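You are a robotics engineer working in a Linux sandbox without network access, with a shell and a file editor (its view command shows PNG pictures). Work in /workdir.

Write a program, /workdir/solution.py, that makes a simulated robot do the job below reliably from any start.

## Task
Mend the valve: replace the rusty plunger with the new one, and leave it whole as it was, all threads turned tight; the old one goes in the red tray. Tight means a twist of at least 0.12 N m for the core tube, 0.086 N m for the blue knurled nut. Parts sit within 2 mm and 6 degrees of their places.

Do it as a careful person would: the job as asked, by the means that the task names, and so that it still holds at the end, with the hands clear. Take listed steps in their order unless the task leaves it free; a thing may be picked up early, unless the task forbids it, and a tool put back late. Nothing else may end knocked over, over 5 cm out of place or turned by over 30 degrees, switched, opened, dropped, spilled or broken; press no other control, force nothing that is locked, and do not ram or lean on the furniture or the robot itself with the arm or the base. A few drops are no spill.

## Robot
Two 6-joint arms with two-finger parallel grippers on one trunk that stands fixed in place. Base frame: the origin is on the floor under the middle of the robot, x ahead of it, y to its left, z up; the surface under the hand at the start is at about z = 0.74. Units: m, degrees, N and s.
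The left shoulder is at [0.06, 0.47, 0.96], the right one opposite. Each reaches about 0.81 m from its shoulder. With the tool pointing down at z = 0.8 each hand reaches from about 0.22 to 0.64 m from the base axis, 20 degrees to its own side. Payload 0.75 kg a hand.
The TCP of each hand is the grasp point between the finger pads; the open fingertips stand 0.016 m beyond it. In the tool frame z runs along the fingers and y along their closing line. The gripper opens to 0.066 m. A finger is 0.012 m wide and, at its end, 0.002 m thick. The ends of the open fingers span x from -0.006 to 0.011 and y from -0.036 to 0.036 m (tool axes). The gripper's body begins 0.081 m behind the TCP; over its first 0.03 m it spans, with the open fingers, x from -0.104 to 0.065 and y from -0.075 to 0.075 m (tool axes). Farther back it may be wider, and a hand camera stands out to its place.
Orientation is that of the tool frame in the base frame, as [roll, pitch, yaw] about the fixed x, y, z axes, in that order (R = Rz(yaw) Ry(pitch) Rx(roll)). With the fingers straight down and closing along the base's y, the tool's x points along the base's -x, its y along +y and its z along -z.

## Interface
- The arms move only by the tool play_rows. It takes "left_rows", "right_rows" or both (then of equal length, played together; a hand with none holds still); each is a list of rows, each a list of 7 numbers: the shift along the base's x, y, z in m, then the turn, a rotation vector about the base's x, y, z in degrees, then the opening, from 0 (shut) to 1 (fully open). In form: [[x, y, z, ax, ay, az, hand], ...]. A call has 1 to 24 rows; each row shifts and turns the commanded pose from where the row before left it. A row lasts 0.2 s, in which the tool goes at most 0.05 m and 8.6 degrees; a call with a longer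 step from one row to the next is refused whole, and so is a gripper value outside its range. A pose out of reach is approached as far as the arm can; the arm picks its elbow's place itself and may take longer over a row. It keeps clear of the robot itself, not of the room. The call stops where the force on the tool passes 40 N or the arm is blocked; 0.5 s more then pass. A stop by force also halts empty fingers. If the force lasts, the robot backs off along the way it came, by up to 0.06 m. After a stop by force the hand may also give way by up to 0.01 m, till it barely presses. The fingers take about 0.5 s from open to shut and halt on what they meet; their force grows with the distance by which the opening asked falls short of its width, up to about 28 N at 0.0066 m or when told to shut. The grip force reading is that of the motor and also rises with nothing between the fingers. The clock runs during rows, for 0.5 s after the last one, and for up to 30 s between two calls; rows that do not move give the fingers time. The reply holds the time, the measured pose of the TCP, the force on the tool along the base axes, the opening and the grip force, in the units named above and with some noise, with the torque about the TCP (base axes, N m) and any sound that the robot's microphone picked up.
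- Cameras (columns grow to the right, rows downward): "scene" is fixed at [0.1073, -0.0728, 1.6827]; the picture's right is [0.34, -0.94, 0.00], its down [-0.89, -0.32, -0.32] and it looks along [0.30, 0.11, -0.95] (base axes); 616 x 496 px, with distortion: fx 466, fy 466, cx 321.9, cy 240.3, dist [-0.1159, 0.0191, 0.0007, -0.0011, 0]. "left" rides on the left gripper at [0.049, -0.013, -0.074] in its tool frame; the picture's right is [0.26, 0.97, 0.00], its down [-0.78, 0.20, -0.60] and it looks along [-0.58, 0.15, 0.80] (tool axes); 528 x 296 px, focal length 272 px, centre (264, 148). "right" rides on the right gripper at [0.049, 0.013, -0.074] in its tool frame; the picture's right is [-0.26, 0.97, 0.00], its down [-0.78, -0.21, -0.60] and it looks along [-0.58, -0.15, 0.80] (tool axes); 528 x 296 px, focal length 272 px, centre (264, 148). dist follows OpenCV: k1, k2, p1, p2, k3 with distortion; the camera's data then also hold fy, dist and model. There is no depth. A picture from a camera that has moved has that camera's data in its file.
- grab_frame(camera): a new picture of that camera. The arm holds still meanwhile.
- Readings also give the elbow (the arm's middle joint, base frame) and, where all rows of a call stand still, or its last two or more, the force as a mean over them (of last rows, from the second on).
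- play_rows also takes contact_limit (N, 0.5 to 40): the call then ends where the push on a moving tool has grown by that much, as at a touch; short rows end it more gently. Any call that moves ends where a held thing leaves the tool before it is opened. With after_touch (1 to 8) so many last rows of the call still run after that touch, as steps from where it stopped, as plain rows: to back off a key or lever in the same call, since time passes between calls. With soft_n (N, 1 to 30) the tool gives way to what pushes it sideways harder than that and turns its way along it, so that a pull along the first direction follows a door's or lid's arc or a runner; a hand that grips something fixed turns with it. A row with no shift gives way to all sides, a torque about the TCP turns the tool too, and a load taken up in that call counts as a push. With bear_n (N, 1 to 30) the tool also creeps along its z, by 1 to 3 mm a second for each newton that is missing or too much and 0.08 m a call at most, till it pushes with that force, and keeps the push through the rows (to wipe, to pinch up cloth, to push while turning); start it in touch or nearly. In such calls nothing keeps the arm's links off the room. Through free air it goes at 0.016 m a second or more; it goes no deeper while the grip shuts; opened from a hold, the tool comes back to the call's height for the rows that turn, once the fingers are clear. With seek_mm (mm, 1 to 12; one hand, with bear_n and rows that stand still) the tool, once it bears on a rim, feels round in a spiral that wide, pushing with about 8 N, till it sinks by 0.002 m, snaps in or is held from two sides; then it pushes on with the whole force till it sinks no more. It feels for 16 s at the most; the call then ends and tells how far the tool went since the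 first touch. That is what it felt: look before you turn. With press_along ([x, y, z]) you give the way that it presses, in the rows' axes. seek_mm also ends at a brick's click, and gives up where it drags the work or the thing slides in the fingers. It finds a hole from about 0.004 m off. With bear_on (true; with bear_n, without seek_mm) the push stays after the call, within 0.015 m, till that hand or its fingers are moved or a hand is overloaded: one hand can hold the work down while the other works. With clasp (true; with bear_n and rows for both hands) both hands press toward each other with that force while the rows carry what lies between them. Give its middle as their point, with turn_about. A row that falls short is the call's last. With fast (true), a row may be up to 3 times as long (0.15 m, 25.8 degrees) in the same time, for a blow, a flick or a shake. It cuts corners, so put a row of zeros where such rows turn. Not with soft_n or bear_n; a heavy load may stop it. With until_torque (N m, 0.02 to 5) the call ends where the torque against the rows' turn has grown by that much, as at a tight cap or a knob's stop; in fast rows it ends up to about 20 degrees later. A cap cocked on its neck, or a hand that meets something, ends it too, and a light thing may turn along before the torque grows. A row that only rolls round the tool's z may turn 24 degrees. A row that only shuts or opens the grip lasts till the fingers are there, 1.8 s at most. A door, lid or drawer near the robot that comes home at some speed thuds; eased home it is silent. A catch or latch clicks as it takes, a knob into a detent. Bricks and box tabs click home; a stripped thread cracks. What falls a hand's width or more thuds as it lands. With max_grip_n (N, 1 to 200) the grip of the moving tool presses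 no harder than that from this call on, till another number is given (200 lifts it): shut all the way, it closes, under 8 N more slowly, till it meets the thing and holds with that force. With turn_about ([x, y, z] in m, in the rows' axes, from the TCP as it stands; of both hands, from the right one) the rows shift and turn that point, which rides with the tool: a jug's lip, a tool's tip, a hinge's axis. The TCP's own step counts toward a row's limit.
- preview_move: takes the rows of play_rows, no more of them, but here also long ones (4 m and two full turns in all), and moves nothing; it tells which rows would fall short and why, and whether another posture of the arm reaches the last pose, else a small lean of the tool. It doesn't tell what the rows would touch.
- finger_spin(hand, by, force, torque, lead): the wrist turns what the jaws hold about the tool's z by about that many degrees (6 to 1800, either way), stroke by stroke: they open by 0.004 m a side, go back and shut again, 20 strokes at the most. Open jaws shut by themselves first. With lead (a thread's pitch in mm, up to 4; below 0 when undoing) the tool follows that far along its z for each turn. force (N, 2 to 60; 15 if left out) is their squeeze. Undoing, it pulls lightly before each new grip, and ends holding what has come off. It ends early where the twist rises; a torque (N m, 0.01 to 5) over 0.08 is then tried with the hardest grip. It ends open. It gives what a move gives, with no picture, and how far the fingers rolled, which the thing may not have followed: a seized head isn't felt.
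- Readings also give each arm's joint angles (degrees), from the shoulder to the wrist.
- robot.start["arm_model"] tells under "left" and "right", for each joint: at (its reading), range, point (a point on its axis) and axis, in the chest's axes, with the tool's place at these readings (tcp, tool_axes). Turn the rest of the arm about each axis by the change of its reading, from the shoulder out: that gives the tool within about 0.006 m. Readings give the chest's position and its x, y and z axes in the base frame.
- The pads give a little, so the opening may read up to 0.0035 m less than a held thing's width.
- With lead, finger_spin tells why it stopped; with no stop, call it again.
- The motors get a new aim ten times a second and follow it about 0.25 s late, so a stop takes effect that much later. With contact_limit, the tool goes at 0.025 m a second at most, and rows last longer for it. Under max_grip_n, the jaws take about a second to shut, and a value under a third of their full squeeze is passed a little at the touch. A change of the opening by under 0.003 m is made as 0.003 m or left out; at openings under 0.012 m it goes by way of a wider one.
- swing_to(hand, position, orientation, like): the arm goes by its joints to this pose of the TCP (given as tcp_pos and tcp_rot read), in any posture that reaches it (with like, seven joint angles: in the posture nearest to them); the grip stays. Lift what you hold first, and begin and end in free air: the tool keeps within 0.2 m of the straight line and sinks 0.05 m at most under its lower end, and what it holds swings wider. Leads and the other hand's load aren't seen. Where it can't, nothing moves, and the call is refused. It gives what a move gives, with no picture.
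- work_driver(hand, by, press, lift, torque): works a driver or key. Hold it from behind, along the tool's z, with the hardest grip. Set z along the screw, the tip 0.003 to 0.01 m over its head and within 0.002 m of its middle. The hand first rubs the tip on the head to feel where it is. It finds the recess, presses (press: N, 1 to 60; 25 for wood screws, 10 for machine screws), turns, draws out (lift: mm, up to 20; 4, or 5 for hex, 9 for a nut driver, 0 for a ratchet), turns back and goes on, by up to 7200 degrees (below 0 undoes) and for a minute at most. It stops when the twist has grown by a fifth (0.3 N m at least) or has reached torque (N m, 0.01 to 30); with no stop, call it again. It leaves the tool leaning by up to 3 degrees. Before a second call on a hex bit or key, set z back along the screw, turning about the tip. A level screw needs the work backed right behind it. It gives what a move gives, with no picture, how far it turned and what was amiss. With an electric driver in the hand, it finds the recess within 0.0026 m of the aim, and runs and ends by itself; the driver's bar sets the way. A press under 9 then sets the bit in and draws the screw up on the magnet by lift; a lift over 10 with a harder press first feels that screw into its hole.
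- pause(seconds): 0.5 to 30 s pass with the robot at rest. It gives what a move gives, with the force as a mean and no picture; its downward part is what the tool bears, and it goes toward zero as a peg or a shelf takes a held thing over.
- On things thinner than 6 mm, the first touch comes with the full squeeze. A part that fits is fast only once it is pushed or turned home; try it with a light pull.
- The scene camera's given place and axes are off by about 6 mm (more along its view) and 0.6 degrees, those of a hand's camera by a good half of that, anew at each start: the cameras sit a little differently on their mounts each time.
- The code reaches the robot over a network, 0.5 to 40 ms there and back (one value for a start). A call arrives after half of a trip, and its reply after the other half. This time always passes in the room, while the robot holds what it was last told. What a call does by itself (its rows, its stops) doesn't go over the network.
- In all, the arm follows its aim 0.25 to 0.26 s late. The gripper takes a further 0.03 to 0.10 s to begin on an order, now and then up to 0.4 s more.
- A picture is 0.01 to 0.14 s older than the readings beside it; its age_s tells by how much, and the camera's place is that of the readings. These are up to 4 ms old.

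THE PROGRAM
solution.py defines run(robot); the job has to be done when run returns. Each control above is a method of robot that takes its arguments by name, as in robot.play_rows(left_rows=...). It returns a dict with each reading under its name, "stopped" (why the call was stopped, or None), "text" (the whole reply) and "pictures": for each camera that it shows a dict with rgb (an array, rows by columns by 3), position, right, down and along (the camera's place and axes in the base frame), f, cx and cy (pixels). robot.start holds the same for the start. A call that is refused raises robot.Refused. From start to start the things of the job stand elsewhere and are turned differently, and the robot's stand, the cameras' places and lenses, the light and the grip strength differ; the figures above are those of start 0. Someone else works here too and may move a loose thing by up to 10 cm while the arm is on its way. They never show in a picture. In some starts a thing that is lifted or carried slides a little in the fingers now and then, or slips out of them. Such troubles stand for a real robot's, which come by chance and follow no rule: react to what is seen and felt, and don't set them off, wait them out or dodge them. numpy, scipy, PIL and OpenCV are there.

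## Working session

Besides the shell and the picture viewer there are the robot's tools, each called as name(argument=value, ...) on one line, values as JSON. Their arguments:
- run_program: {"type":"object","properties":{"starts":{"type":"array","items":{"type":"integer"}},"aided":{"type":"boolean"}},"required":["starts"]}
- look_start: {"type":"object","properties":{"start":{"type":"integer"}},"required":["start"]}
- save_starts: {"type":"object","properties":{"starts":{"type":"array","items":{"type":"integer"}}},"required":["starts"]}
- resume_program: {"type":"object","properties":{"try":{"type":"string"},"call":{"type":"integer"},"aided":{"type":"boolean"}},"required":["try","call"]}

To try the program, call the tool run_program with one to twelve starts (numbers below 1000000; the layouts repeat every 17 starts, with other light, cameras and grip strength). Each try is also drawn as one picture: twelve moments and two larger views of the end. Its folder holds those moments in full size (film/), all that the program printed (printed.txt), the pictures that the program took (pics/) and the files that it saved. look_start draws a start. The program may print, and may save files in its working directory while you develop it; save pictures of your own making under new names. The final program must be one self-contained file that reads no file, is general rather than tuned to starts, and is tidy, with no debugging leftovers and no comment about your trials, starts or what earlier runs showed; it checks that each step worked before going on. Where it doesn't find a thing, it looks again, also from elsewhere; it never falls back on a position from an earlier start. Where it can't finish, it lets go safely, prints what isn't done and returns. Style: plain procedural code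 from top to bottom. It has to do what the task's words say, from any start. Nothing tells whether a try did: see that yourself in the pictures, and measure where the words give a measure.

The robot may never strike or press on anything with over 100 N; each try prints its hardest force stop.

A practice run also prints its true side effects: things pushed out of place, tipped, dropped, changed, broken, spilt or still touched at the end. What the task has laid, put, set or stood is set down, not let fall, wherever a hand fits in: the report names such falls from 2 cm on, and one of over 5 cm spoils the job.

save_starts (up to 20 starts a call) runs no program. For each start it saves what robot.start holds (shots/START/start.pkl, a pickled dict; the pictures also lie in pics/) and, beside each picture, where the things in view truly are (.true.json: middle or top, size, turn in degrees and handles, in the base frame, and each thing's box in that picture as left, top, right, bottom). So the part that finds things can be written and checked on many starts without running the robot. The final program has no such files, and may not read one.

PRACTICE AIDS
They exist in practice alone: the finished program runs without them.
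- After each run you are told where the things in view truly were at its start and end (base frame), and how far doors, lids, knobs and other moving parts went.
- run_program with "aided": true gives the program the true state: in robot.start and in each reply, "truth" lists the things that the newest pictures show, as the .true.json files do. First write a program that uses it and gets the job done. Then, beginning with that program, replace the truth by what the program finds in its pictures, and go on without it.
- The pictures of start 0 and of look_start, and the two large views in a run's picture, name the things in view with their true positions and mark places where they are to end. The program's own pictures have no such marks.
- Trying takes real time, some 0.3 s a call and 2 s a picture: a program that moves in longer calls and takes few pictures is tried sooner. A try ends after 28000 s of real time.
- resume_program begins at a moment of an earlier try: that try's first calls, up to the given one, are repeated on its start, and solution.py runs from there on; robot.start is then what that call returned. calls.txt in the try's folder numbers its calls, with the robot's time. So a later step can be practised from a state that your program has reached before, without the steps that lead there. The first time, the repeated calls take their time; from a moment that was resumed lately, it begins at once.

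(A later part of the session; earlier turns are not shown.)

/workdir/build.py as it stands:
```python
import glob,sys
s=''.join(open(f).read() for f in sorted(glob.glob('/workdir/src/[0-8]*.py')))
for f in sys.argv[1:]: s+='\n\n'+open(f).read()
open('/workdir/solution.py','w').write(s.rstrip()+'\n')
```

```bash
cd /workdir; cat src/40_bench.py
```

```text
# ---------------------------------------------------------------- what is known of the bench

CELL = 5 * MM


def new_thing(name, solids, colour, **more):
    """A loose thing.

    `colour` tells its pixels by their redness, blueness and lightness against the table's. `period` is the turn about
    its axis after which it looks the same again, and `rests` are the turns, in degrees, with which it can lie still.
    """
    corners = np.concatenate([solid.corners for solid in solids] + [np.zeros((1, 3))])
    thing = SimpleNamespace(name=name, solids=solids, colour=colour, corners=corners, height=corners[:, 2].max(),
                            period=0, rests=[0 * X], seat=None, seated=False, perched=False, pose=None,
                            last_seen=None)
    vars(thing).update(more)
    return thing


def new_part(name, solids, colour, seat, entry, guided, slack, tip, **more):
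    """A part of the valve.

    In mm: the height of its seat; how far above that it first meets the valve, from where a bore guides it, and from
    where it finds its own way; and how high up the fingertips take it.
    """
    usual = dict(seat=pose(Z * seat * MM), entry=entry * MM, guided=guided * MM, slack=slack * MM, tip=tip * MM,
                 rests=[0 * X, 90 * Y], squeeze=200, thread=None, spin=0.0, seated=True, fitted=False)
    return new_thing(name, solids, colour, **{**usual, **more})


def new_thread(length, width, tip, twist):
    """In mm: its length, and the width and height of the grip that turns it. The twist to reach, in N m."""
    return SimpleNamespace(length=length * MM, width=width * MM, tip=tip * MM, twist=twist, out=0.0, idle=[0.08])


def new_job(robot):
    def reddish(red, blue, light):
        return (red > 0.18) & (blue < 0)

    def steel(red, blue, light):
        return (red < 0.22) & (abs(blue) < 0.2)

    job = SimpleNamespace(
        arm=new_arm(robot, "left"), valve=None,
        held=None, hold=None,  # the part in the fingers, and its pose in the tool's frame
        width=0.0, mishaps=0,  # the opening with which it was lifted, and the setbacks since
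        snags=[],  # poses that the hand has failed to get to
        nut=new_part("nut", NUT, lambda red, blue, light: blue > 0.1, 113.5, 10.5, 0, 11.3, 3,
                     rests=[0 * X, 90 * Y, 180 * Y], thread=new_thread(9, 28, 3.3, 0.14)),
        coil=new_part("coil", COIL, lambda red, blue, light: light < -0.4, 74, 50, 35, 16, 9,
                      period=360 * DEG, rests=[0 * X, -90 * Y, 180 * Y, 90 * X, -90 * X]),
        tube=new_part("core tube", TUBE, lambda red, blue, light: blue < 0.15, 56, 41, 21, 10, 28,
                      period=60 * DEG, rests=[0 * X, 103.6 * Y], thread=new_thread(4.3, 36, 9, 0.3)),
        spring=new_part("spring", SPRING, reddish, 80, 8, 4, 4, 4.5, squeeze=10),
        old=new_part("rusty plunger", PLUNGER, reddish, 42, 16, 10, 7, 24),
        new=new_part("new plunger", PLUNGER, steel, 42, 16, 10, 7, 24, seated=False,
                     rests=[0 * X, 90 * Y, 180 * Y]),
        tray=new_thing("red tray", TRAY, lambda red, blue, light: red > 0.3, period=180 * DEG),
        holder=new_thing("plunger holder", HOLDER, steel, period=90 * DEG))
    job.things = [job.nut, job.coil, job.tube, job.spring, job.old, job.new, job.tray, job.holder]
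    return job


def table(job):
    return job.valve[2, 3]


def middle(thing, frame):
    return place(frame, Z * thing.height / 2)


def upright(frame):
    return frame[2, 2] > 0.94


def outward(job, point):
    """The heading from the shoulder to a point."""
    return heading(point - job.arm.points[1])


def seat_of(thing, valve):
    """Where a part sits in a valve, as far as it is turned and screwed on."""
    out = np.clip(thing.thread.out, 0, thing.thread.length) if thing.thread else 0
    return valve @ thing.seat @ pose(Z * out, Z * thing.spin)


def whereabouts(job, thing):
    return seat_of(thing, job.valve) if thing.seated else thing.pose


def standing_about(job, but=None):
    """The solids of the valve's body and of all things that rest at known places, but one."""
    solids = moved(BODY, job.valve)
    for thing in job.things:
        if thing is not but and whereabouts(job, thing) is not None:
            solids += moved(thing.solids, whereabouts(job, thing))
    return solids


def view_for(job, thing, view):
    """The view, with all that may hide the thing as its blockers."""
    view.blockers, view.glint = view.fingers + standing_about(job, thing), None
    if job.held is not None and job.held is not thing:
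        view.blockers += moved(job.held.solids, view.tool @ job.hold)
    return view


def distance_to(solids, points):
    """At least how far points are from the nearest of some solids; inside one, below zero."""
    return np.min([(points @ solid.planes[:, :3].T + solid.planes[:, 3]).max(-1) for solid in solids], axis=0)


def within(frame, point, half_size):
    """Whether a point is over a rectangle, in mm, round a thing's middle."""
    return frame is not None and np.all(abs(place(inverse(frame), point)[:2]) < np.array(half_size) * MM)


def floor_under(job, point):
    """The height of what a thing would rest on there: the valve's plate, the tray, the holder or the table."""
    if within(job.valve, point, [70, 40]):
        return table(job) + 7.5 * MM
    return table(job) + 4 * MM * (within(job.tray.pose, point, [47, 35]) or within(job.holder.pose, point, [24, 24]))


def table_like(job, colour):
    """Where colours are the table's; in shadow it is darker and greener."""
    red, blue, light = np.moveaxis(colour[..., :3] - job.table_colour, -1, 0)
    return (red < 0.04) & (red > -0.18) & (abs(blue) < 0.06) & (light > -0.9)


def map_table(job, views):
    """Work out from the views which cells round the valve are bare table."""
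    steps = np.arange(-0.45, 0.45, CELL)
    job.cells = job.valve[:3, 3] + np.stack(np.meshgrid(steps, steps, [0], indexing="ij"), -1)[:, :, 0]
    near = np.linalg.norm(job.cells - job.valve[:3, 3], axis=2) < 0.15
    seen, shown = [], []
    for view in views:
        pixels = project(view, job.cells)
        covered = silhouette(view, view_for(job, None, view).blockers, 3).astype(np.float32)
        seen.append(in_picture(view, pixels) & (sample(covered, pixels) == 0))
        shown.append(sample(colours(view), pixels))
    seen, shown = np.array(seen), np.array(shown)
    job.table_colour = np.median(shown[seen & near], axis=0)[:3]
    bare = (seen & table_like(job, shown)).sum(0) > 0.35 * seen.sum(0)
    bare |= distance_to(standing_about(job), job.cells + Z * 4 * MM) < 10 * MM
    labels = cv2.connectedComponents(cv2.morphologyEx(bare.astype(np.uint8), cv2.MORPH_OPEN, np.ones((7, 7))))[1]
    job.bare = labels == np.bincount(labels[near & (labels > 0)]).argmax()
    clutter = ~job.bare & (job.cells[..., 0] > PLATFORM.corners[:, 0].max() + 0.03)
    job.into_clutter = spread_from(clutter) - spread_from(~clutter)


def spread_from(mask):
    """How far each cell of a mask is from its edge."""
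    return cv2.distanceTransform(mask.astype(np.uint8), cv2.DIST_L2, 5) * CELL


def at_cells(job, values, points):
    index = np.round((points[..., :2] - job.cells[0, 0, :2]) / CELL).astype(int).clip(0, len(values) - 1)
    return values[index[..., 0], index[..., 1]]


def box_points(*spans, spacing=13):
    """Points throughout a box. Its spans and their spacing are in mm."""
    steps = [np.linspace(low, high, int(np.ceil((high - low) / spacing)) + 1) for low, high in spans]
    return np.stack(np.meshgrid(*steps), -1).reshape(-1, 3) * MM


FINGER = np.concatenate([box_points((max(-1.4 - 0.35 * up, -24), min(8.6 + 0.25 * up, 28)), (0, min(2 + 0.4 * up, 25)),
                                    (16 - up, 16 - up)) for up in (0, 6, 14, 24, 34, 44, 54, 65, 77)])
GRIPPER = np.r_[box_points((-24, 28), (-76, 76), (-99, -73)),  # the fingers' rail
                box_points((-105, -40), (-25, 25), (-131, -92)),  # the block behind it
                box_points((40, 65), (-24, 0), (-92, -72)),  # the camera
                [[*corner * MM, z * MM] for corner in polygon(90, 12) for z in range(-230, -140, 20)]]  # the wrist


def hand_points(opening):
    """Points of the fingers, the gripper's body and the wrist, in the tool's frame."""
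    left = FINGER + Y * opening / 2
    return np.r_[left, left * [1, -1, 1], GRIPPER]


def crowding(job, tool, local, but=None):
    """How badly points of the hand lack room at a pose: 0 with ample room, 1 where one touches something.

    Whatever isn't bare table is taken as a hill that rises steeply from its edge.
    """
    points, wanted = place(tool, local), 4 * MM + 0.18 * (16 * MM - local[:, 2]).clip(0, 0.1)
    height = points[:, 2] - table(job)
    hill = np.maximum(np.maximum(height - 0.02, 0) / 2.5 - at_cells(job, job.into_clutter, points), height - 0.3)
    room = np.minimum(distance_to(standing_about(job, but) + [PLATFORM], points), hill)
    return max(np.max(1 - np.minimum(room, 2 * height) / wanted), 0)


def awkwardness(job, tool, local, but=None, wrist=0.0):
    """The cost of a pose of the hand; over 4 it is out of the question. `wrist` is the last joint's preferred angle."""
    arm = job.arm
    joints, miss = posture(arm, tool)
    to_limits = np.minimum(joints - arm.limits[:, 0], arm.limits[:, 1] - joints)[[0, 1, 3, 4, 5]].min()
    snags = sum(np.linalg.norm(step_between(snag, tool) * np.repeat([1, 0.04], 3)) < 0.015 for snag in job.snags)
    return (7 * crowding(job, tool, local, but) ** 2 + 200 * (max(stretch(arm, tool) - REACH, 0) + miss) + 3 * snags
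            + 20 * max(10 * DEG - to_limits, 0) + 8 * max(30 * DEG - joints[4], 0) + 0.3 * abs(joints[5] - wrist))


def free_spots(job):
    """Places on the table with room for a part and the hand, the best first and well apart."""
    from_valve = np.linalg.norm(job.cells - job.valve[:3, 3], axis=2)
    from_shoulder = np.linalg.norm((job.cells - job.arm.points[1])[..., :2], axis=2)
    room = np.min([spread_from(job.bare) - 0.01, distance_to(standing_about(job), job.cells + Z * 4 * MM) - 0.01,
                   from_valve - 0.085, job.cells[..., 0] - PLATFORM.corners[:, 0].max() - 0.04,
                   0.6 - from_shoulder, from_shoulder - 0.22], axis=0)
    merit, spots = np.minimum(room, 0.05) + 0.3 * np.minimum(spread_from(job.bare), 0.1) - 0.1 * from_valve, []
    for _ in range(6):
        spots.append(job.cells[np.unravel_index(merit.argmax(), merit.shape)])
        merit[np.linalg.norm(job.cells - spots[-1], axis=2) < 0.05] = -1
    return spots


# ---------------------------------------------------------------- getting about

def load_points(job):
    """Points on the outside of the hand and of what it holds."""
    if job.held is None:
        return hand_points(FULL_OPENING)
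    return np.r_[hand_points(job.arm.opening), place(job.hold, job.held.corners)]


def above(job, tool, height):
    """The pose, raised if need be till the hand and its load are at a height."""
    return shifted(tool, Z * max(height - place(tool, load_points(job))[:, 2].min(), 0))


def aloft(job, tool):
    """The pose, raised till the hand and its load pass over everything."""
    tops = [solid.corners[:, 2].max() for solid in standing_about(job)]
    return above(job, tool, max(table(job) + 0.07, *tops) + 0.018)


def travel(job, tool):
    """Go up, across and down to a pose."""
    for stop in (aloft(job, job.arm.tool), aloft(job, tool), tool):
        if np.linalg.norm(step_between(job.arm.tool, stop)) > 3 * MM:
            move(job.arm, stop)


def view_from(job, tool):
    """A view from a pose, with empty fingers wide open."""
    if job.held is None and job.arm.grip < 1:
        travel(job, aloft(job, job.arm.tool))
        set_jaws(job.arm, FULL_OPENING)
    travel(job, tool)
    return look(job.arm)


def viewpoints(job, point, distance, count, but=None):
    """Poses with room for the hand from which the camera sees a point, from well different sides."""
    arm, yaws = job.arm, np.arange(-150, 151, 30) * DEG
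    tools = [eyeing(arm, point, outward(job, point) + yaw, distance) for yaw in yaws]
    costs = np.array([awkwardness(job, tool, load_points(job)) + 2 * hidden(
        point[None], (tool @ arm.mount)[:3, 3], standing_about(job, but), 0)[0] for tool in tools])
    chosen = []
    while len(chosen) < count and costs.min() < 4:
        chosen.append(costs.argmin())
        costs += 1.5 * np.exp(-(wrapped(yaws - yaws[chosen[-1]]) / (60 * DEG)) ** 2)
        costs[chosen[-1]] = np.inf
    return [tools[k] for k in sorted(chosen)]


def vantage(job, tool, point, but=None):
    """A pose from which the camera sees a point: the given one, drawn back a little if need be, or else another."""
    for back in (0, 0.03, 0.06):
        drawn = in_reach(job.arm, shifted(tool, level(heading(tool[:3, 0])) * back), reach=FULL_REACH)
        camera = drawn @ job.arm.mount
        _, down, along = place(inverse(camera), point)
        if down > -0.47 * along and not hidden(point[None], camera[:3, 3], standing_about(job, but), 0)[0]:
            return drawn
    return (viewpoints(job, point, 0.2, 1, but) + [tool])[0]
```

```bash
cd /workdir; cat src/50_finding.py
```

```text
# ---------------------------------------------------------------- finding things

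ON_FLOOR = [4 * MM, 4 * MM, 0.6 * MM, 0.3 * DEG, 0.3 * DEG, 12 * DEG]
PERCHED = [4 * MM] * 3 + [12 * DEG] * 3
IN_VALVE = [0.4 * MM, 0.4 * MM, 1.5 * MM, 0.5 * DEG, 0.5 * DEG, 5 * DEG]


def unexplained(job, view):
    """The pixels that show neither the table, the valve's plate, the tray nor anything known; and the known ones."""
    colour = colours(view)
    red, blue, _ = np.moveaxis(colour[..., :3] - job.table_colour, 2, 0)
    known = silhouette(view, [solid for solid in view.blockers if not solid.backdrop], 3)
    known |= silhouette(view, view.fingers, 6)
    backdrops = silhouette(view, [solid for solid in view.blockers if solid.backdrop]).astype(np.uint8)
    known |= cv2.morphologyEx(backdrops, cv2.MORPH_GRADIENT, np.ones((7, 7))) > 0
    plain = table_like(job, colour) & (abs(colour[..., 3]) < 0.11)
    plain = np.where(backdrops, (red > 0.3) & (blue > -0.25 * red), plain)
    plain = np.where(silhouette(view, moved(PLATE, job.valve)), blue > 0.1, plain)
    return ~plain & ~known, known


def sifted(job, thing, view):
    """The view for finding a loose thing, with its pixels that are known, unexplained, and of those like the thing."""
    view.odd, view.known = unexplained(job, view_for(job, thing, view))
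    coloured = thing.colour(*np.moveaxis(colours(view)[..., :3] - job.table_colour, 2, 0))
    view.alike = view.odd & coloured
    if thing.perched:  # against the valve, its colour is all there is to go by
        rusty = moved(PLUNGER, seat_of(job.old, job.valve)) if job.old.seated else []
        view.odd, view.known, view.alike = np.zeros_like(coloured), silhouette(view, view.fingers + rusty, 6), coloured
        valve_view(job, view, thing)
    elif thing is job.new:
        view.glint = np.where(view.known, 0.5, view.alike)
    return view


def grounded(job, thing, turn, point):
    """The pose in which a thing, turned so, rests with its middle over a point."""
    floor = table(job) if thing.seat is None else floor_under(job, point)
    return shifted(turn, np.r_[(point - middle(thing, turn))[:2], floor - place(turn, thing.corners)[:, 2].min()])


def attitudes(thing):
    """For each way in which a thing can rest, its poses with all headings that look different."""
    rests = [pose(turn=rest * DEG) for rest in thing.rests]
    periods = [max(thing.period, 0.1) if abs(rest[2, 2]) > 0.9 else 2 * np.pi for rest in rests]
    return [[pose(turn=Z * yaw) @ rest for yaw in np.arange(0, period, 15 * DEG)]
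            for rest, period in zip(rests, periods)]


def either_way(thing, frame):
    """The pose and, if the thing lies, the pose with its ends the other way round."""
    turned = pose(middle(thing, frame), Z * np.pi) @ pose(-middle(thing, frame)) @ frame
    return [frame] if abs(frame[2, 2]) > 0.9 else [frame, turned]


def stands_out(thing, frame, views):
    """How well a thing's outline at a pose is filled with its colour and set off from what is round it (up to 1)."""
    solids, sums = moved(thing.solids, frame), np.zeros(4)
    for view in views:
        inside = silhouette(view, solids) & ~view.known
        ring = silhouette(view, solids, 9) & ~silhouette(view, solids, 4) & ~view.known
        sums += [view.alike[inside].sum(), inside.sum(), view.odd[ring].sum(), ring.sum()]
    return sums[0] / (sums[1] + 60) - sums[2] / (sums[3] + 1)


def colour_spots(job, thing, view):
    """Where patches of a thing's colour and about its size lie, also ones that run into the clutter round about."""
    size, points = np.sort(np.ptp(thing.corners, axis=0)), []
    pixels = np.moveaxis(np.indices(view.alike.shape)[::-1], 0, 2)
    over_table = at_cells(job, spread_from(job.bare), on_plane(view, pixels, table(job))) > 2 * CELL
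    for area, pixel in patches(view.alike, 7) + patches(view.alike & over_table, 7):
        point = on_plane(view, pixel, table(job) + size[0] / 2)
        scale = pixel_scale(view, point)
        if (0.08 < area / scale ** 2 / size[1] / size[2] < 2.2 and scale > 600 and on_bench(job, thing, point)
                and all(np.linalg.norm(point - other) > size[2] / 4 for other in points)):
            points.append(point)
    return points


def on_bench(job, thing, point):
    """Whether a thing with its middle at a point would be on the bare table, or at its edge."""
    return at_cells(job, spread_from(~job.bare), point) < np.ptp(thing.corners, axis=0).max() / 2 + 0.015


def rest_near(job, thing, views, view, turns, point):
    """The best fit to the views of a thing that rests near a point, in one of some turns, as one view suggests."""
    reach = int((np.ptp(thing.corners, axis=0).max() / 3 + 0.01) * pixel_scale(view, point))
    frame = match(view, thing.solids, [grounded(job, thing, turn, point) for turn in turns], reach, ON_FLOOR).pose
    centre = middle(thing, frame)
    height = middle(thing, grounded(job, thing, frame, centre))[2]
    frame = shifted(frame, on_plane(view, project(view, centre), height) - centre)
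    found = max((fit(views, thing.solids, guess, ON_FLOOR, 3) for guess in either_way(thing, frame)),
                key=lambda found: found.score)
    found.merit = found.score * stands_out(thing, found.pose, views)
    if thing is job.nut and found.pose[2, 2] < -0.9:  # only a faint ring tells its underside from its top
        found.merit *= 1.15
    return found


def leads(job, thing, views, hints=()):
    """Poses at which the views seem to show a thing, the likeliest first. Hints are points to be tried in any case."""
    views, distinct = [sifted(job, thing, view) for view in views], []
    fits = [rest_near(job, thing, views, view, turns, point) for view in views
            for point in [*colour_spots(job, thing, view), *hints] for turns in attitudes(thing)]
    for found in sorted(fits, key=lambda found: -found.merit):
        centre = middle(thing, found.pose)
        if (on_bench(job, thing, centre) and distance_to(standing_about(job, thing), centre) > 3 * MM
                and all(np.linalg.norm(centre - middle(thing, other.pose)) > 0.03 for other in distinct)):
            distinct.append(found)
    return distinct


def seen_at(job, thing, view, frame, reach):
    """The pose of a thing if the view shows it within some pixels of where it is expected, else None."""
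    view = sifted(job, thing, view)
    fits = [match(view, thing.solids, [frame], pixels, ON_FLOOR) for pixels in (2, reach)]
    for found in fits:
        found.merit = found.score * stands_out(thing, found.pose, [view])
    found = max(fits, key=lambda found: found.merit)
    return found.pose if convincing(found, 0.26) else None


def convincing(found, least):
    return found.score > least and found.merit > least / 3


def examine(job, thing, point):
    """Look closely at a point from several sides. Gives whether the thing is there."""
    views = [view_from(job, tool) for tool in viewpoints(job, point, 0.19, 3)]
    for found in leads(job, thing, views, [point])[:1]:
        if convincing(found, 0.39):
            thing.pose = thing.last_seen = found.pose
            return True
    return False


def recognise(job, thing, views):
    """Follow up the likeliest leads of some views. Gives whether the thing was found."""
    return any(lead.merit > 0.06 and examine(job, thing, middle(thing, lead.pose))
               for lead in leads(job, thing, views)[:2])


def hunt(job, thing):
    """Search for a thing where it was last seen, round the valve and on it, then farther out.

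    Gives whether it was found.
    """
    def found_round(points):
        return any(recognise(job, thing, [view_from(job, tool) for tool in viewpoints(job, point, 0.3, 4)])
                   for point in points)

    centre, handled = job.valve[:3, 3], thing.seat is not None and thing.last_seen is not None
    last = centre if thing.last_seen is None else np.r_[thing.last_seen[:2, 3], table(job)]
    ring = [centre + level(angle) * 0.22 for angle in np.arange(0, 360, 60) * DEG]
    return (found_round([last, centre] if np.linalg.norm(last - centre) > 0.02 else [centre])
            or handled and (in_valve(job, thing, 0.5) or on_valve(job, thing))
            or thing is job.spring and under_tube(job)
            or found_round(point for point in ring if at_cells(job, job.bare, point)))


def under_tube(job):
    """Move the core tube, in which the spring may have come along, and look whether the spring is left behind."""
    frame = job.tube.pose
    if frame is not None:
        shift(job, job.tube)
    return frame is not None and examine(job, job.spring, frame[:3, 3] + Z * 8 * MM)


def valve_model(job):
    """The valve with the coil and nut if they are on it, without the coil's connector."""
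    parts = ((job.coil, COIL[:1]), (job.nut, NUT if job.nut.thread.out < 0.5 * MM else []))
    return BODY + [solid for part, solids in parts if part.seated for solid in stacked(solids, seat_of(part, pose()))]


def valve_view(job, view, but=None):
    """The view, with all that may hide the valve as its blockers, but one thing."""
    blockers = view_for(job, but, view).blockers
    view.blockers = view.fingers + blockers[len(view.fingers) + len(BODY):]
    return view


def valve_in(job, view):
    """The valve's pose as this view shows it, which takes out what is left of the arm's errors hereabouts."""
    found = fit([valve_view(job, view)], valve_model(job), job.valve, [1.5 * MM] * 2 + [0.4 * MM] + [0.15 * DEG] * 3)
    return found.pose if found.score > 0.4 else job.valve


def match_seated(job, part, view, valve):
    """Fit a part at its seat, turned any way, and note how it is turned. Gives the fit's score."""
    seat = seat_of(part, valve)
    guesses = [seat @ pose(turn=Z * spin) for spin in np.arange(0, max(part.period, 0.1), 6 * DEG)]
    found = match(view_for(job, part, view), part.solids, guesses, 1, IN_VALVE)
    if part is job.coil:  # its four sides look much alike, so a quarter turn has to show plainly
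        unturned = match(view, COIL, guesses[:7] + guesses[-7:], 1, IN_VALVE)
        found = unturned if unturned.score > found.score - 0.07 else found
    score = found.score * (np.linalg.norm(found.pose[:3, 3] - seat[:3, 3]) < 3 * MM)
    if score > 0.42:
        part.spin = heading((inverse(valve @ part.seat) @ found.pose)[:3, 0])
    return score


def in_valve(job, part, least):
    """Look whether a part sits in the valve. Short of a plain yes, it takes the least mean score from three sides."""
    scores = []
    for tool in viewpoints(job, middle(part, seat_of(part, job.valve)), 0.16, 3, part):
        view = view_from(job, tool)
        scores.append(match_seated(job, part, view, valve_in(job, view)))
        if scores[-1] > 0.62:
            break
    part.seated = bool(scores) and (scores[-1] > 0.62 or np.mean(scores) > least)
    return part.seated


def perch(part, views, top):
    """The pose, level or aslant, at which the views seem to show a part near the valve's top."""
    turns = [pose(turn=Z * yaw * DEG) @ pose(turn=Y * tilt * DEG)
             for tilt in (15, 40, 68, 90, 112) for yaw in range(0, 360, 15)]
    guesses = search_jointly(views, part.solids, [shifted(turn, top - middle(part, turn)) for turn in turns],
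                             box_points((-26, 26), (-26, 26), (-4, 22), spacing=1.5))
    fits = [fit(views, part.solids, guess, PERCHED) for _, guess in guesses[:10]]
    for found in fits:
        found.merit = found.score * stands_out(part, found.pose, views)
    return max(fits, key=lambda found: found.merit + found.score)


def on_valve(job, part):
    """Look whether a part has come to rest on top of the valve."""
    top = job.valve[:3, 3] + Z * (121 if job.coil.seated else 69) * MM
    part.perched = True
    views = [sifted(job, part, view_from(job, tool)) for tool in viewpoints(job, top, 0.18, 3)]
    found = perch(part, views, top)
    part.perched = convincing(found, 0.45)
    if part.perched:
        part.pose = part.last_seen = found.pose
    return part.perched


def lose(thing, frame):
    thing.pose, thing.seated, thing.perched, thing.fitted, thing.last_seen = None, False, False, False, frame


def confirm(job, part):
    if not in_valve(job, part, 0.4):
        lose(part, seat_of(part, job.valve))
        raise Setback(f"the {part.name} isn't in its place")


def locate(job, thing):
    """Find a thing whose place isn't known. A part that was last seen over the valve may have dropped back in."""
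    if whereabouts(job, thing) is None:
        over_valve = thing.last_seen is not None and within(job.valve, thing.last_seen[:3, 3], [40, 40])
        if not (thing.seat is not None and over_valve and in_valve(job, thing, 0.5) or hunt(job, thing)):
            raise Setback(f"the {thing.name} is nowhere to be seen")


# ---------------------------------------------------------------- the first look round

def spot_valve(job, view):
    """The best fit of the valve to the brass-coloured patches of a view, or None."""
    red, blue, light = np.moveaxis(colours(view)[..., :3], 2, 0)
    fits = []
    for _, pixel in patches((red - blue > 0.35) & (red < 0.4) & (blue < -0.2) & (light > np.log(60)), 7)[:4]:
        there = on_plane(view, pixel, TABLE + 0.04) - Z * 0.04
        guesses = [pose(there, Z * yaw) for yaw in np.arange(0, 180, 10) * DEG]
        fits.append(match(view, valve_model(job), guesses, 22, [0.02] * 3 + [0.08] * 3))
    return max((found for found in fits if found.count > 100), key=lambda found: found.score, default=None)


def study_valve(job, guess):
    """Look at the valve from all round, and calibrate the arm on it. Gives the views, or None if it isn't there."""
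    arm, views, sightings = job.arm, [], []
    job.valve = pose([*guess[:2, 3], TABLE], Z * heading(guess[:3, 0]))
    for yaw, distance in ((0, 0.33), (0, 0.25), (60, 0.21), (110, 0.2), (-55, 0.19), (-105, 0.2), (5, 0.17)):
        centre = job.valve[:3, 3] + Z * 0.06
        views.append(view_from(job, eyeing(arm, centre, outward(job, centre) + yaw * DEG, distance)))
        guesses = [job.valve @ pose(turn=Z * turn * DEG) for turn in (-4, 0, 4)]
        found = match(views[-1], valve_model(job), guesses, 40, [0.01] * 3 + [0.06] * 3, False)
        if found.score > 0.46 and found.count > 150:
            sightings.append(sighting(views[-1], found))
            job.valve = calibrate(arm, sightings, job.valve)
        elif len(views) - len(sightings) > min(len(sightings), 2):
            return None
    find_mount(arm, views)
    job.valve = calibrate(arm, sightings, job.valve)
    return [placed(arm, view) for view in views]


def find_valve(job):
    """Scan the table from high up till the valve is found. Gives views of it."""
    arm = job.arm
    for bearing, radius in ((-45, 0.36), (-20, 0.36), (-70, 0.36), (-35, 0.28), (-55, 0.45), (5, 0.33)):
        move(arm, pointing([*(arm.points[1] + level(bearing * DEG) * radius)[:2], TABLE + 0.32], bearing * DEG))
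        view = look(arm)
        if arm.fingers_mount is None:
            find_mount(arm, [view])
        found = spot_valve(job, placed(arm, view))
        if arm.fingers_mount is not None and found is not None and found.score > 0.42:
            views = study_valve(job, found.pose)
            if views is not None:
                return views
    raise Setback("the valve is nowhere to be seen")


def survey(job):
    """Find the valve, the way its coil faces, the free table and the things on it."""
    views = find_valve(job)
    seats = [pose(job.coil.seat[:3, 3], Z * quarter * np.pi / 2) for quarter in range(4)]
    views = [view_for(job, job.coil, view) for view in views]
    job.coil.seat = max(seats, key=lambda seat: fit(views, COIL, job.valve @ seat, [0.5 * MM] * 3 + [DEG] * 3).score)
    centre = job.valve[:3, 3] + Z * 0.22
    views += [view_from(job, in_reach(job.arm, pointing(centre, outward(job, centre) + yaw)))
              for yaw in np.arange(-150, 151, 60) * DEG]
    map_table(job, views)
    for thing in (job.tray, job.holder):
        for found in leads(job, thing, views)[:1]:
            if found.merit > 0.25:
                thing.pose = thing.last_seen = found.pose
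    map_table(job, views)
    locate(job, job.tray)
    if not recognise(job, job.new, views):
        locate(job, job.new)
    map_table(job, views)
```

```bash
cd /workdir; cat src/60_handling.py
```

```text
# ---------------------------------------------------------------- taking and placing

PAD = np.array([3.6, 0, 12.5]) * MM  # the middle of the finger pads near their ends, in the tool's frame
LEANS = [0, 10, -10, 20, -20, 30, -30, 38, -38, 45, -45, 50, -50]  # in degrees
SLIGHT_LEANS = [0, 6, -6]  # enough to help a stretched arm
WOUND = 160 * DEG  # the last joint's angle at either end of a turning stroke


def holding(part, lean):
    """A part's pose in the tool when the fingers take it with a lean against its axis."""
    pad = PAD * [0, 1, 1] if part.thread and not lean else PAD  # a part that is to be turned goes on the tool's axis
    return pose(pad, Y * (np.pi + lean)) @ pose(-Z * (part.tip + 3.5 * MM + 2.5 * MM * abs(np.sin(lean))))


def jaws_for(width):
    return min(width * 1.25 + 9 * MM, FULL_OPENING)


def span(job, part, hold):
    """How wide a part is between the fingers with a hold. The core tube is held by its barrel."""
    return np.ptp(place(hold, part.solids[0].corners if part is job.tube else part.corners)[:, 1])


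def all_round(point, turn=np.eye(3)):
    """Poses at a point with every heading."""
    return [pose(point, Z * yaw) @ pose(turn=turn) for yaw in np.arange(0, 360, 15) * DEG]


def resting(job, part, spots, turn):
    return [grounded(job, part, frame, spot) for spot in spots for frame in all_round(spot, turn)]


def tilt_of(frame):
    return np.degrees(np.arccos(frame[2, 2].clip(-1, 1)))


def plain_leans(frame):
    """The leans with which a part is taken from above and set down again as it is."""
    return LEANS if upright(frame) else [side * (tilt_of(frame) + lean) for lean in LEANS[:7] for side in (1, -1)]


def tipping_leans(frame, changes=(0, -5, 5, -10, 10)):
    """The leans with which a part is taken to be set down a quarter turn nearer upright.

    Near the table, the hand can lean by some 40 degrees toward its block and by 50 toward its camera.
    """
    return [lean + change for change in changes for lean in (tilt_of(frame) - 40, 50 - tilt_of(frame))]


def sides(job, part, frame):
    """The turns of a part in the hand that bring sides of it between the fingers which they can get at."""
    step = 15 if upright(frame) and part is not job.coil else 180
    spins = [pose(turn=Z * spin * DEG) for spin in range(0, 360, step)]
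    if abs(frame[2, 1]) > 0.9:  # it lies on one of its usual sides, so it is taken by its ends
        centre = pose(Z * part.height / 2)
        return [spin @ centre @ pose(turn=np.array([Y, Z, X])) @ inverse(centre) for spin in spins]
    return spins


def crosswise(job, part, frame):
    """The turns of a part in the hand, at right angles to the usual ones, for one that rests alongside something."""
    quarter = pose(Z * (part.tip + 6 * MM), (Z if abs(frame[2, 2]) > 0.9 else X) * np.pi / 2)
    return [quarter @ pose(-Z * part.height / 2) @ side for side in sides(job, part, frame)]


def grip_cost(job, part, hold, frame, wrist=0.0):
    """How awkward it is to take or leave a part at a pose with a hold, the fingertips kept just off the table."""
    tool, points = frame @ inverse(hold), hand_points(jaws_for(span(job, part, hold)))
    too_deep = np.clip(table(job) + 2 * MM - place(tool, points)[:, 2].min(), 0, 4 * MM)
    return awkwardness(job, shifted(tool, Z * too_deep), points, part, wrist)


def best_place(job, part, hold, frames, wrist=0.0, later=()):
    """Of the poses at which a part may be put, the one that best suits its hold and one of some later ones.

    Gives its cost and the pose.
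    """
    def cost_of_retaking(frame):
        return min(min((grip_cost(job, part, other, frame) for other in later), default=0), 7)

    costs = [grip_cost(job, part, hold, frame, wrist) + 0.6 * cost_of_retaking(frame) for frame in frames]
    return min(costs), frames[np.argmin(costs)]


def best_hold(job, part, goals, leans, wrist=0.0, turns=sides):
    """The hold that suits both where a part is and where it is to go: its cost and the hold."""
    frame, others, best = whereabouts(job, part), standing_about(job, part), (np.inf, None)

    def cost_of_taking(hold):
        eye = (shifted(frame @ inverse(hold), Z * 0.03) @ job.arm.mount)[:3, 3]
        unseen = hidden(place(frame, Z * part.height * np.c_[[0.5, 0.75, 1]]), eye, others, 0).mean()
        return grip_cost(job, part, hold, frame) + 2 * unseen * (not part.seated)

    for lean in np.array(leans) * DEG:
        leaning = (0.6 + 2 * abs(np.sin(lean))) * (upright(frame) and lean != 0)
        if leaning < best[0] - 0.3:
            holds = [holding(part, lean) @ side for side in turns(job, part, frame)]
            for cost, hold in sorted(((cost_of_taking(hold), hold) for hold in holds), key=lambda pair: pair[0])[:2]:
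                if cost + leaning < best[0]:
                    cost += leaning + best_place(job, part, hold, goals, wrist)[0]
                    best = (cost, hold) if cost < best[0] else best
    return best


def plain_hold(job, part, spots):
    """The best hold for taking a part to one of some spots, the way up that it is: its cost and the hold."""
    frame = whereabouts(job, part)
    goals = resting(job, part, spots, frame[:3, :3])
    usual = best_hold(job, part, goals, plain_leans(frame))
    if usual[0] < 3 or part is job.tube or part.perched or upright(frame) and part is not job.coil:
        return usual
    return min(usual, best_hold(job, part, goals, plain_leans(frame), turns=crosswise), key=lambda pair: pair[0])


def tipping_hold(job, part, spots):
    """The best hold for tipping a part a step toward upright at one of some spots: its cost and the hold.

    Where several poses of the part look the same, it is given the one that suits best.
    """
    flipped, options = part.pose[2, 2] < -0.9, []
    if flipped and not part.period:
        part.pose = best_place(job, part, holding(part, 140 * DEG), all_round(part.pose[:3, 3], part.pose[:3, :3]))[1]
    goals = resting(job, part, spots, part.rests[1] * DEG * (flipped or abs(part.pose[2, 1]) > 0.9))
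    for frame in either_way(part, part.pose) if part is job.spring else [part.pose]:
        part.pose = frame
        options.append((*best_hold(job, part, goals, tipping_leans(frame)), frame))
    cost, hold, part.pose = min(options, key=lambda option: option[0])
    return cost, hold


def sighted(job, thing, view, reach):
    """The pose in a view of a thing that is to be taken or filled."""
    if thing.seated:
        return seat_of(thing, valve_in(job, view))
    frame = seen_at(job, thing, view, thing.pose, reach)
    if frame is None:
        lose(thing, thing.pose)
        raise Setback(f"the {thing.name} is not where it was")
    thing.pose = thing.last_seen = frame
    return frame


def shut_on(job, part, width):
    """Shut the jaws, and give whether they hold something of a width."""
    set_jaws(job.arm, 0, max_grip_n=part.squeeze)
    set_jaws(job.arm, 0)
    return width - 3.2 * MM < job.arm.opening < width + 1.5 * MM


def lift(job, part, hold, start):
    """Draw a part that the fingers have taken with a hold straight up from where the hand was at the start."""
    arm, seated = job.arm, part.seated
    lose(part, arm.tool @ hold)
    job.held, job.hold = part, shifted(hold, -Y * middle(part, hold)[1])
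    job.width, job.mishaps = arm.opening, 0
    if part.thread:
        part.thread.out = part.thread.length
    if seated:
        draw_up(arm, start, hold[:3, 3], part.entry + 4 * MM)
    else:
        move(arm, shifted(arm.tool, Z * 12 * MM), speed=6 * MM)


def grasp(job, part, hold):
    """Shut the fingers on a part, looking at it on the way down. Gives the hold as it has turned out."""
    arm, frame, width = job.arm, whereabouts(job, part), span(job, part, hold)
    if not part.seated:
        over = vantage(job, aloft(job, frame @ inverse(hold)), middle(part, frame), part)
        frame = sighted(job, part, view_from(job, over), 15)
    travel(job, aloft(job, frame @ inverse(hold)))
    set_jaws(arm, jaws_for(width))
    move(arm, above(job, frame @ inverse(hold), place(frame, part.corners)[:, 2].max() + 10 * MM), still=2)
    frame = sighted(job, part, look(arm), 8)
    tool = above(job, frame @ inverse(hold), place(frame, part.corners)[:, 2].min() + 1.5 * MM)
    tool = in_reach(arm, tool, PAD, FULL_REACH)
    if lower(arm, tool, PAD) > 4 * MM:
        lose(part, frame)
        job.snags.append(tool)
        raise Setback(f"the fingers met something on their way down to the {part.name}")
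    settle(arm, tool, PAD, within=0.8 * MM, height=1.8 * MM, tries=4)
    if not shut_on(job, part, width):
        lose(part, frame)
        job.snags.append(tool)
        raise Setback(f"the fingers missed the {part.name}")
    actual = inverse(arm.tool) @ frame
    hold = nudged(hold, step_between(hold, actual) * np.eye(6)[4])  # the pads square the part, but for its lean
    return shifted(hold, middle(part, actual) - middle(part, hold))


def take(job, part, hold):
    hold = grasp(job, part, hold)
    lift(job, part, hold, job.arm.tool)


def check_hold(job, view):
    """Find how the held part sits in the fingers now: it may have slid or swivelled between the pads."""
    part, spread = job.held, [1.2 * MM, 0.3 * MM, 1.2 * MM, 0.2 * DEG, 1.0 * DEG, 0.1 * DEG]
    local = SimpleNamespace(**{**vars(view), "camera": job.arm.mount, "blockers": moved(fingers(view.opening), pose())})
    if part is job.spring:
        local.image, local.maps = filled_red(view.image), None
    down = -view.tool[2, :3]

    def merit(score, hold):
        change = step_between(job.hold, hold)
        slide = middle(part, hold) - middle(part, job.hold)
        return score - 0.3 * np.linalg.norm(change[3:]) - 5 * np.linalg.norm(slide) - 10 * np.linalg.norm(
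            np.cross(slide, down))

    swivelled = [pose(PAD + down * slide, Y * turn) @ pose(-PAD) @ job.hold
                 for turn in np.arange(-40, 41, 8) * DEG for slide in np.arange(-4, 17, 4) * MM]
    guesses = sorted(search(local, part.solids, swivelled, 6), key=lambda guess: -merit(*guess))[:4]
    fits = [fit([local], part.solids, shifted(guess, -Y * middle(part, guess)[1]), spread)
            for guess in [job.hold] + [guess for _, guess in guesses]]
    found = max(fits, key=lambda found: merit(found.score, found.pose))
    if found.score > 0.22:
        job.hold = found.pose
    return found.score > 0.22


def hover(job, frame):
    """Carry the held part to where the camera sees a pose meant for it, and look how it is held. Gives the view."""
    view = view_from(job, vantage(job, aloft(job, frame @ inverse(job.hold)), middle(job.held, frame)))
    check_hold(job, view)
    return view


def release(job):
    """Open the fingers and take them up clear of the part."""
    arm = job.arm
    let_go(arm, jaws_for(arm.opening))
    job.held = None
    move(arm, shifted(arm.tool, Z * 0.02), speed=7 * MM)


def put_down(job, frame):
    """Lower the held part to a pose until it rests there, let go, and see that it has stayed."""
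    arm, part = job.arm, job.held
    tool = frame @ inverse(job.hold)
    travel(job, shifted(tool, Z * 0.028))
    gap = lower(arm, shifted(tool, -Z * 7 * MM), job.hold[:3, 3], careful=12 * MM, press=3.5)
    if gap > 15 * MM:
        job.snags.append(tool)
        raise Setback(f"the {part.name} met something on its way down")
    part.pose = grounded(job, part, arm.tool @ job.hold, middle(part, arm.tool @ job.hold))
    release(job)
    move(arm, above(job, arm.tool, place(part.pose, part.corners)[:, 2].max() + 10 * MM), still=2)
    sighted(job, part, look(arm), 8)


def is_clear(job, frame):
    """Carry the held part over a pose, and look whether the table round it is bare."""
    view = view_for(job, None, hover(job, frame))
    disc = silhouette(view, moved([prism(polygon(56), 0, 1)], pose([*middle(job.held, frame)[:2], table(job)])))
    return unexplained(job, view)[0][disc].sum() < 0.08 * disc.sum()


def placings(job, spots, for_good=False):
    """Poses for the held part at some spots, as near upright as its hold allows and handy to take again; best first."""
    part, choices = job.held, [(np.inf, None)]
    for order, rest in enumerate(part.rests):
        turn = pose(turn=rest * DEG)
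        if upright(turn):
            later = [holding(part, 0) @ pose(turn=Z * np.arctan2(*job.hold[1, :2]) * (part is not job.coil))]
        else:
            later = [holding(part, lean * DEG) @ side for lean in tipping_leans(turn, [0])
                     for side in sides(job, part, turn)]
        for rank, spot in enumerate(spots if choices[0][0] > 4 * order else []):
            cost, frame = best_place(job, part, job.hold, resting(job, part, [spot], rest * DEG),
                                     later=[] if for_good else later)
            choices.append((cost + 0.15 * rank + 4 * order, frame))
        choices.sort(key=lambda choice: choice[0])
    return [frame for cost, frame in choices if cost < choices[0][0] + 2.5]


def park(job):
    """Set the held part down on a free spot."""
    frames = placings(job, free_spots(job))
    put_down(job, next((frame for frame in frames if is_clear(job, frame)), frames[0]))


def shift(job, part):
    """Move a part that is awkward to take to a free spot, or a neighbour that hems it in.

    A part that isn't upright is tipped a step toward that, if there is room.
    """
    spots = free_spots(job)
    cost, hold = (np.inf, None) if upright(part.pose) else tipping_hold(job, part, spots)
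    if cost > 4.5:
        cost, hold = plain_hold(job, part, spots[:3])
    if cost > 4.5:
        neighbours = [other for other in (job.nut, job.coil, job.tube, job.spring, job.new)
                      if other.pose is not None and not other.seated
                      and 0 < np.linalg.norm(middle(other, other.pose) - middle(part, part.pose)) < 0.06]
        options = [(cost, hold, part)] + [(*plain_hold(job, other, spots[:3]), other) for other in neighbours]
        cost, hold, part = min(options, key=lambda option: option[0])
    if cost > 20:
        lose(part, None)
        raise Setback(f"the hand can't get at the {part.name}")
    take(job, part, hold)
    park(job)
    if not examine(job, part, middle(part, part.pose)):
        lose(part, part.pose)
        raise Setback(f"the {part.name} hasn't stayed where it was put")


def fetch(job, part, goals, leans, wrist=0.0):
    """Pick a part up with a hold that suits its goal, shifting it first where that needs it."""
    for shifts in range(5):
        if upright(whereabouts(job, part)):
            cost, hold = best_hold(job, part, goals, leans, wrist)
            if part.seated or grip_cost(job, part, hold, part.pose) < 2.2 or shifts and cost < 6:
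                return take(job, part, hold)
        shift(job, part)
    raise Setback(f"the {part.name} can't be taken the right way")


def seats_for(job, part):
    """The poses that a part may have in the valve."""
    seat = job.valve @ part.seat
    return [seat] if part is job.coil else all_round(seat[:3, 3])


def askew(job):
    """Whether the held part has slid too far out of the hold that it was taken with to be fitted."""
    part, tilt = job.held, np.arccos(-job.hold[2, 2])
    if part.thread:
        return tilt > 5 * DEG or abs(middle(part, job.hold)[0]) > 2.5 * MM
    return tilt > 12 * DEG


def insert(job):
    """Lower the held part into the valve as far as it goes without turning."""
    arm, part = job.arm, job.held
    frame = best_place(job, part, job.hold, seats_for(job, part), WOUND if part.thread else 0)[1]
    seen = check_hold(job, view_from(job, aloft(job, frame @ inverse(job.hold))))
    for aside in [0 * X] + [level(angle) * 1.3 * MM for angle in np.array([0, 180, 90, 270]) * DEG]:
        over = shifted(frame @ inverse(job.hold), Z * (part.entry + 9 * MM))
        move(arm, in_reach(arm, over, reach=FULL_REACH), still=2)
        view = look(arm)
        if not (check_hold(job, view) or seen) or askew(job):
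            raise Setback(f"the {part.name} has slid in the fingers")
        there = shifted(valve_in(job, view) @ inverse(job.valve) @ frame, aside)
        bottom = job.hold[:3, 3]
        gap = lower(arm, in_reach(arm, there @ inverse(job.hold), bottom, FULL_REACH), bottom,
                    careful=part.entry + 2 * MM, guided=part.guided, press=5)
        if gap < part.slack:
            job.held, part.seated, part.spin = None, True, heading((inverse(job.valve @ part.seat) @ frame)[:3, 0])
            return
        draw_up(arm, arm.tool, bottom, part.entry + 4 * MM - gap)
    raise Setback(f"the {part.name} doesn't go in")


def square_coil(job):
    """Turn the coil on the tube to face the way it did at first."""
    coil, seat = job.coil, job.valve @ job.coil.seat
    hold = grasp(job, coil, best_hold(job, coil, [seat], [0])[1])
    there = job.arm.tool @ hold @ pose(turn=-Z * coil.spin)
    settle(job.arm, there @ inverse(hold), within=2 * MM, height=2 * MM, tries=3)
    nudge(job.arm, job.arm.aim + wrist_swing(job.arm, there @ inverse(hold), PAD, sideways=False))
    release(job)
```

```bash
cd /workdir; cat src/70_threads.py src/80_job.py
```

```text
# ---------------------------------------------------------------- threads

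PITCH = 1.5 * MM


def turn_part(job, part, angle):
    """Turn a threaded part, out with a positive angle, while the hand follows the thread."""
    rise = PITCH * angle / (2 * np.pi)
    part.thread.out += rise
    roll(job.arm, angle, rise)


def grip_thread(job, part, wrist):
    """Shut the jaws on a threaded part in the valve with the wrist wound to one end. Gives the part's pose."""
    arm, thread = job.arm, part.thread

    def grip_at(frame, yaw):
        return in_reach(arm, pointing(frame[:3, 3] + Z * (thread.tip + 16 * MM), yaw), reach=FULL_REACH)

    frame = seat_of(part, job.valve)
    tool = grip_at(frame, outward(job, frame[:3, 3]) + wrist)
    if np.linalg.norm(tool[:3, 3] - arm.tool[:3, 3]) > 5 * MM:
        travel(job, aloft(job, tool))
        set_jaws(arm, jaws_for(thread.width))
        if lower(arm, tool) > 5 * MM:
            lose(part, frame)
            raise Setback(f"the fingers met something on their way down to the {part.name}")
    elif stretch(arm, tool) > REACH - 0.02:  # a stretched arm sways as its wrist rolls
        move(arm, shifted(tool, Z * 8 * MM))
    roll(arm, wrist - arm.joints[5])
    view = look(arm)
    valve, yaw = valve_in(job, view), heading(-arm.tool[:3, 0])
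    if part.period:
        match_seated(job, part, view, valve)
        way = np.sign(wrist)
        yaw -= way * ((way * (yaw - heading(seat_of(part, valve)[:3, 1])) + 4 * DEG) % part.period - 4 * DEG)
    frame = seat_of(part, valve)
    settle(arm, grip_at(frame, yaw), within=0.7 * MM, tries=24)
    if not shut_on(job, part, thread.width):
        if arm.opening < thread.width - 6 * MM:
            lose(part, frame)
        raise Setback(f"the fingers didn't get a proper grip on the {part.name}")
    return frame


def comes_off(arm):
    """Pull, a little harder with each step, till what the hand holds rises with it or holds it back. Gives which."""
    nudge(arm, arm.joints + SAG)
    start, went = arm.tool, np.zeros(6)
    for _ in range(10):
        went = creep(arm, start, PAD, 2.5 * MM, went)
        risen = arm.tool[2, 3] - start[2, 3]
        if risen > 6 * MM or force(arm)[2] < -10:
            break
    return risen > 2.5 * MM and force(arm)[2] >= -10


def unscrew(job, part):
    """Undo a threaded part stroke by stroke, and lift it off."""
    arm, thread = job.arm, part.thread
    for _ in range(int(thread.length / PITCH * 2) + 4):
        frame = grip_thread(job, part, -WOUND)
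        hold = inverse(arm.tool) @ frame
        turn_part(job, part, WOUND - arm.joints[5])
        start = arm.tool
        if thread.out > thread.length - PITCH and comes_off(arm):
            return lift(job, part, hold, start)
        let_go(arm, jaws_for(thread.width))
    raise Setback(f"the {part.name} doesn't come off")


def stroke_in(job, part, nearly_tight):
    """Screw in for one stroke, by small steps near the seat. Gives the turn after which it met its twist, or None."""
    arm, thread = job.arm, part.thread
    first, centre, twists = arm.joints[5], arm.tool[:2, 3], [0, 0]
    while arm.joints[5] > 2 * DEG - WOUND and np.linalg.norm(arm.tool[:2, 3] - centre) < 5 * MM:
        far = thread.out > 1.3 * MM
        step = 2 * DEG if twists[-1] > 0.07 or nearly_tight else 55 * DEG if far else 7 * DEG
        turn_part(job, part, -min(step, arm.joints[5] + WOUND))
        reading = arm.reply[arm.hand + "_torque"][2]
        twists.append(reading - np.median(thread.idle))
        if far:
            thread.idle.append(reading)
        if min(twists[-2:]) > thread.twist or twists[-1] > thread.twist + 0.15:
            return first - arm.joints[5]
    return None


def tighten(job, part):
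    """Screw a part in till a fresh grip meets the twist as soon as the pads have settled on it."""
    went = None
    for _ in range(int(part.thread.length / PITCH * 2) + 6):
        grip_thread(job, part, WOUND)
        went = stroke_in(job, part, went is not None)
        let_go(job.arm, jaws_for(part.thread.width))
        if went is not None and went < 32 * DEG:
            part.thread.out = 0.0
            return
    unscrew(job, part)
    raise Setback(f"the {part.name} doesn't come tight")


def slacken(job, part):
    grip_thread(job, part, -WOUND)
    turn_part(job, part, np.pi)
    let_go(job.arm, jaws_for(part.thread.width))


def start_thread(job, part):
    """Turn a part that has just been set on its thread, and try whether the thread has caught."""
    arm = job.arm
    part.thread.out, hold = part.thread.length, job.hold
    turn_part(job, part, -WOUND - arm.joints[5])
    start = arm.tool
    if comes_off(arm):
        lift(job, part, hold, start)
        raise Setback(f"the thread of the {part.name} didn't catch")
    let_go(arm, jaws_for(part.thread.width))
# ---------------------------------------------------------------- the job

def clear_away_right_arm(job):
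    move(new_arm(job.arm.robot, "right"), pointing([0.3, -0.33, TABLE + 0.32], 0))


def strip(job):
    """Take off the nut, the coil, the core tube and the spring, and set them aside."""
    for part in (job.nut, job.coil, job.tube, job.spring):
        locate(job, part)
        if part.seated:
            if part.thread:
                unscrew(job, part)
            else:
                confirm(job, part)
                fetch(job, part, all_round(free_spots(job)[0]), SLIGHT_LEANS)
            park(job)


def way_to_tray(job):
    """The cost of taking the rusty plunger to the tray, the hold, and how far along the tray it is to stand.

    That is in the middle, unless the arm can hardly get there.
    """
    options = [(*plain_hold(job, job.old, [place(job.tray.pose, X * along)]), along) for along in (0, 0.022, -0.022)]
    return options[0] if options[0][0] < 6 else min(options, key=lambda option: option[0])


def discard(job):
    """Set the rusty plunger down in the tray. One that has fallen in is set down afresh, if the hand can get at it."""
    part, tray = job.old, job.tray

    def in_tray():
        return not part.seated and within(tray.pose, middle(part, part.pose), [47, 35])

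    def goal():
        return placings(job, [place(tray.pose, X * along)], for_good=True)[0]

    locate(job, tray)
    locate(job, part)
    cost, hold, along = way_to_tray(job)
    for bearable in (6, 12, 12):  # once it has been shifted, some of the cost must be due to the tray's place
        if cost > bearable and not part.seated and not in_tray():
            shift(job, part)
            cost, hold, along = way_to_tray(job)
    if cost < 6 or not in_tray():
        take(job, part, hold)
        sighted(job, tray, hover(job, goal()), 15)
        put_down(job, goal())
    if not in_tray():
        raise Setback("the rusty plunger isn't in the tray")


def refit(job, part):
    """Put a part into the valve, tighten it if it has a thread, and see that it sits right."""
    if part.fitted:
        return
    locate(job, part)
    if not part.seated:
        entries = [shifted(seat, Z * part.entry) for seat in seats_for(job, part)]
        fetch(job, part, entries, [0] if part.thread else SLIGHT_LEANS, WOUND if part.thread else 0)
        insert(job)
        if part.thread:
            start_thread(job, part)
        else:
            release(job)
    if part.thread:
        tighten(job, part)
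    confirm(job, part)
    part.fitted = True


def true_up_coil(job):
    """See that the coil faces the way it did at first, and turn it back where it doesn't."""
    coil, nut = job.coil, job.nut
    for _ in range(4):
        confirm(job, coil)
        if abs(coil.spin) < (4.5 if nut.seated else 2.0) * DEG:
            return
        if nut.seated:
            nut.fitted = False
            slacken(job, nut)
        square_coil(job)
        if nut.seated:
            refit(job, nut)
    raise Setback("the coil doesn't stay square to the valve")


def rebuild(job):
    """Put in the new plunger, the spring, the core tube, the coil and the nut."""
    locate(job, job.tube)
    if not job.tube.seated:  # after a setback, the spring is looked at again before it is covered
        job.spring.fitted = False
    for part in (job.new, job.spring, job.tube, job.coil):
        refit(job, part)
    true_up_coil(job)
    refit(job, job.nut)
    true_up_coil(job)


def free_hand(job):
    """Leave the hand empty and up in the clear, with what it held set down."""
    arm, part = job.arm, job.held
    if part is not None:
        set_jaws(arm, 0)
        job.mishaps += 1
        if abs(arm.opening - job.width) < 4 * MM and job.mishaps < 4:
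            move(arm, aloft(job, arm.tool), speed=8 * MM)
            return park(job)
        if arm.opening > 6 * MM:  # it hangs in some unknown way, so it is set down by touch
            lower(arm, shifted(arm.tool, Z * (table(job) + 0.025 - arm.tool[2, 3])))
        lose(part, arm.tool @ job.hold)
        job.held = None
    if arm.grip == 0:
        let_go(arm, jaws_for(arm.opening))
    if job.valve is not None:
        move(arm, aloft(job, arm.tool), speed=0.015)


def persevere(job, step, tries):
    """Do a step, taking it up again after each setback. Gives whether it was done."""
    for again in range(tries):
        try:
            if again:
                free_hand(job)
            step(job)
            return True
        except (Setback, job.arm.robot.Refused) as setback:
            print("Setback:", setback)
    return False


def withdraw(job):
    free_hand(job)
    move(job.arm, in_reach(job.arm, above(job, job.arm.tool, TABLE + 0.24)))
    move(job.arm, pointing([0.3, 0.42, TABLE + 0.32], 0))


def run(robot):
    job = new_job(robot)
    steps = [("move the right arm aside", clear_away_right_arm, 1),
             ("find the valve, the tray and the new plunger", survey, 2),
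             ("take the valve apart", strip, 10),
             ("put the rusty plunger in the tray", discard, 8),
             ("rebuild the valve with the new plunger", rebuild, 16)]
    while steps and persevere(job, *steps[0][1:]):
        steps.pop(0)
    persevere(job, withdraw, 5)
    print("Not done: " + "; ".join(words for words, _, _ in steps) if steps else "The valve is mended.")
```

```bash
cd /workdir; python build.py; python -c "import ast;ast.parse(open('solution.py').read())"; grep -n -i "truth\|open(\|pickle\|print(" solution.py; md5sum solution.py; rm -rf src_055; cp -r src src_055
```

```text
1967:            print("Setback:", setback)
1987:    print("Not done: " + "; ".join(words for words, _, _ in steps) if steps else "The valve is mended.")
a7306bca356b01f49cf5197f877e7696  solution.py
```

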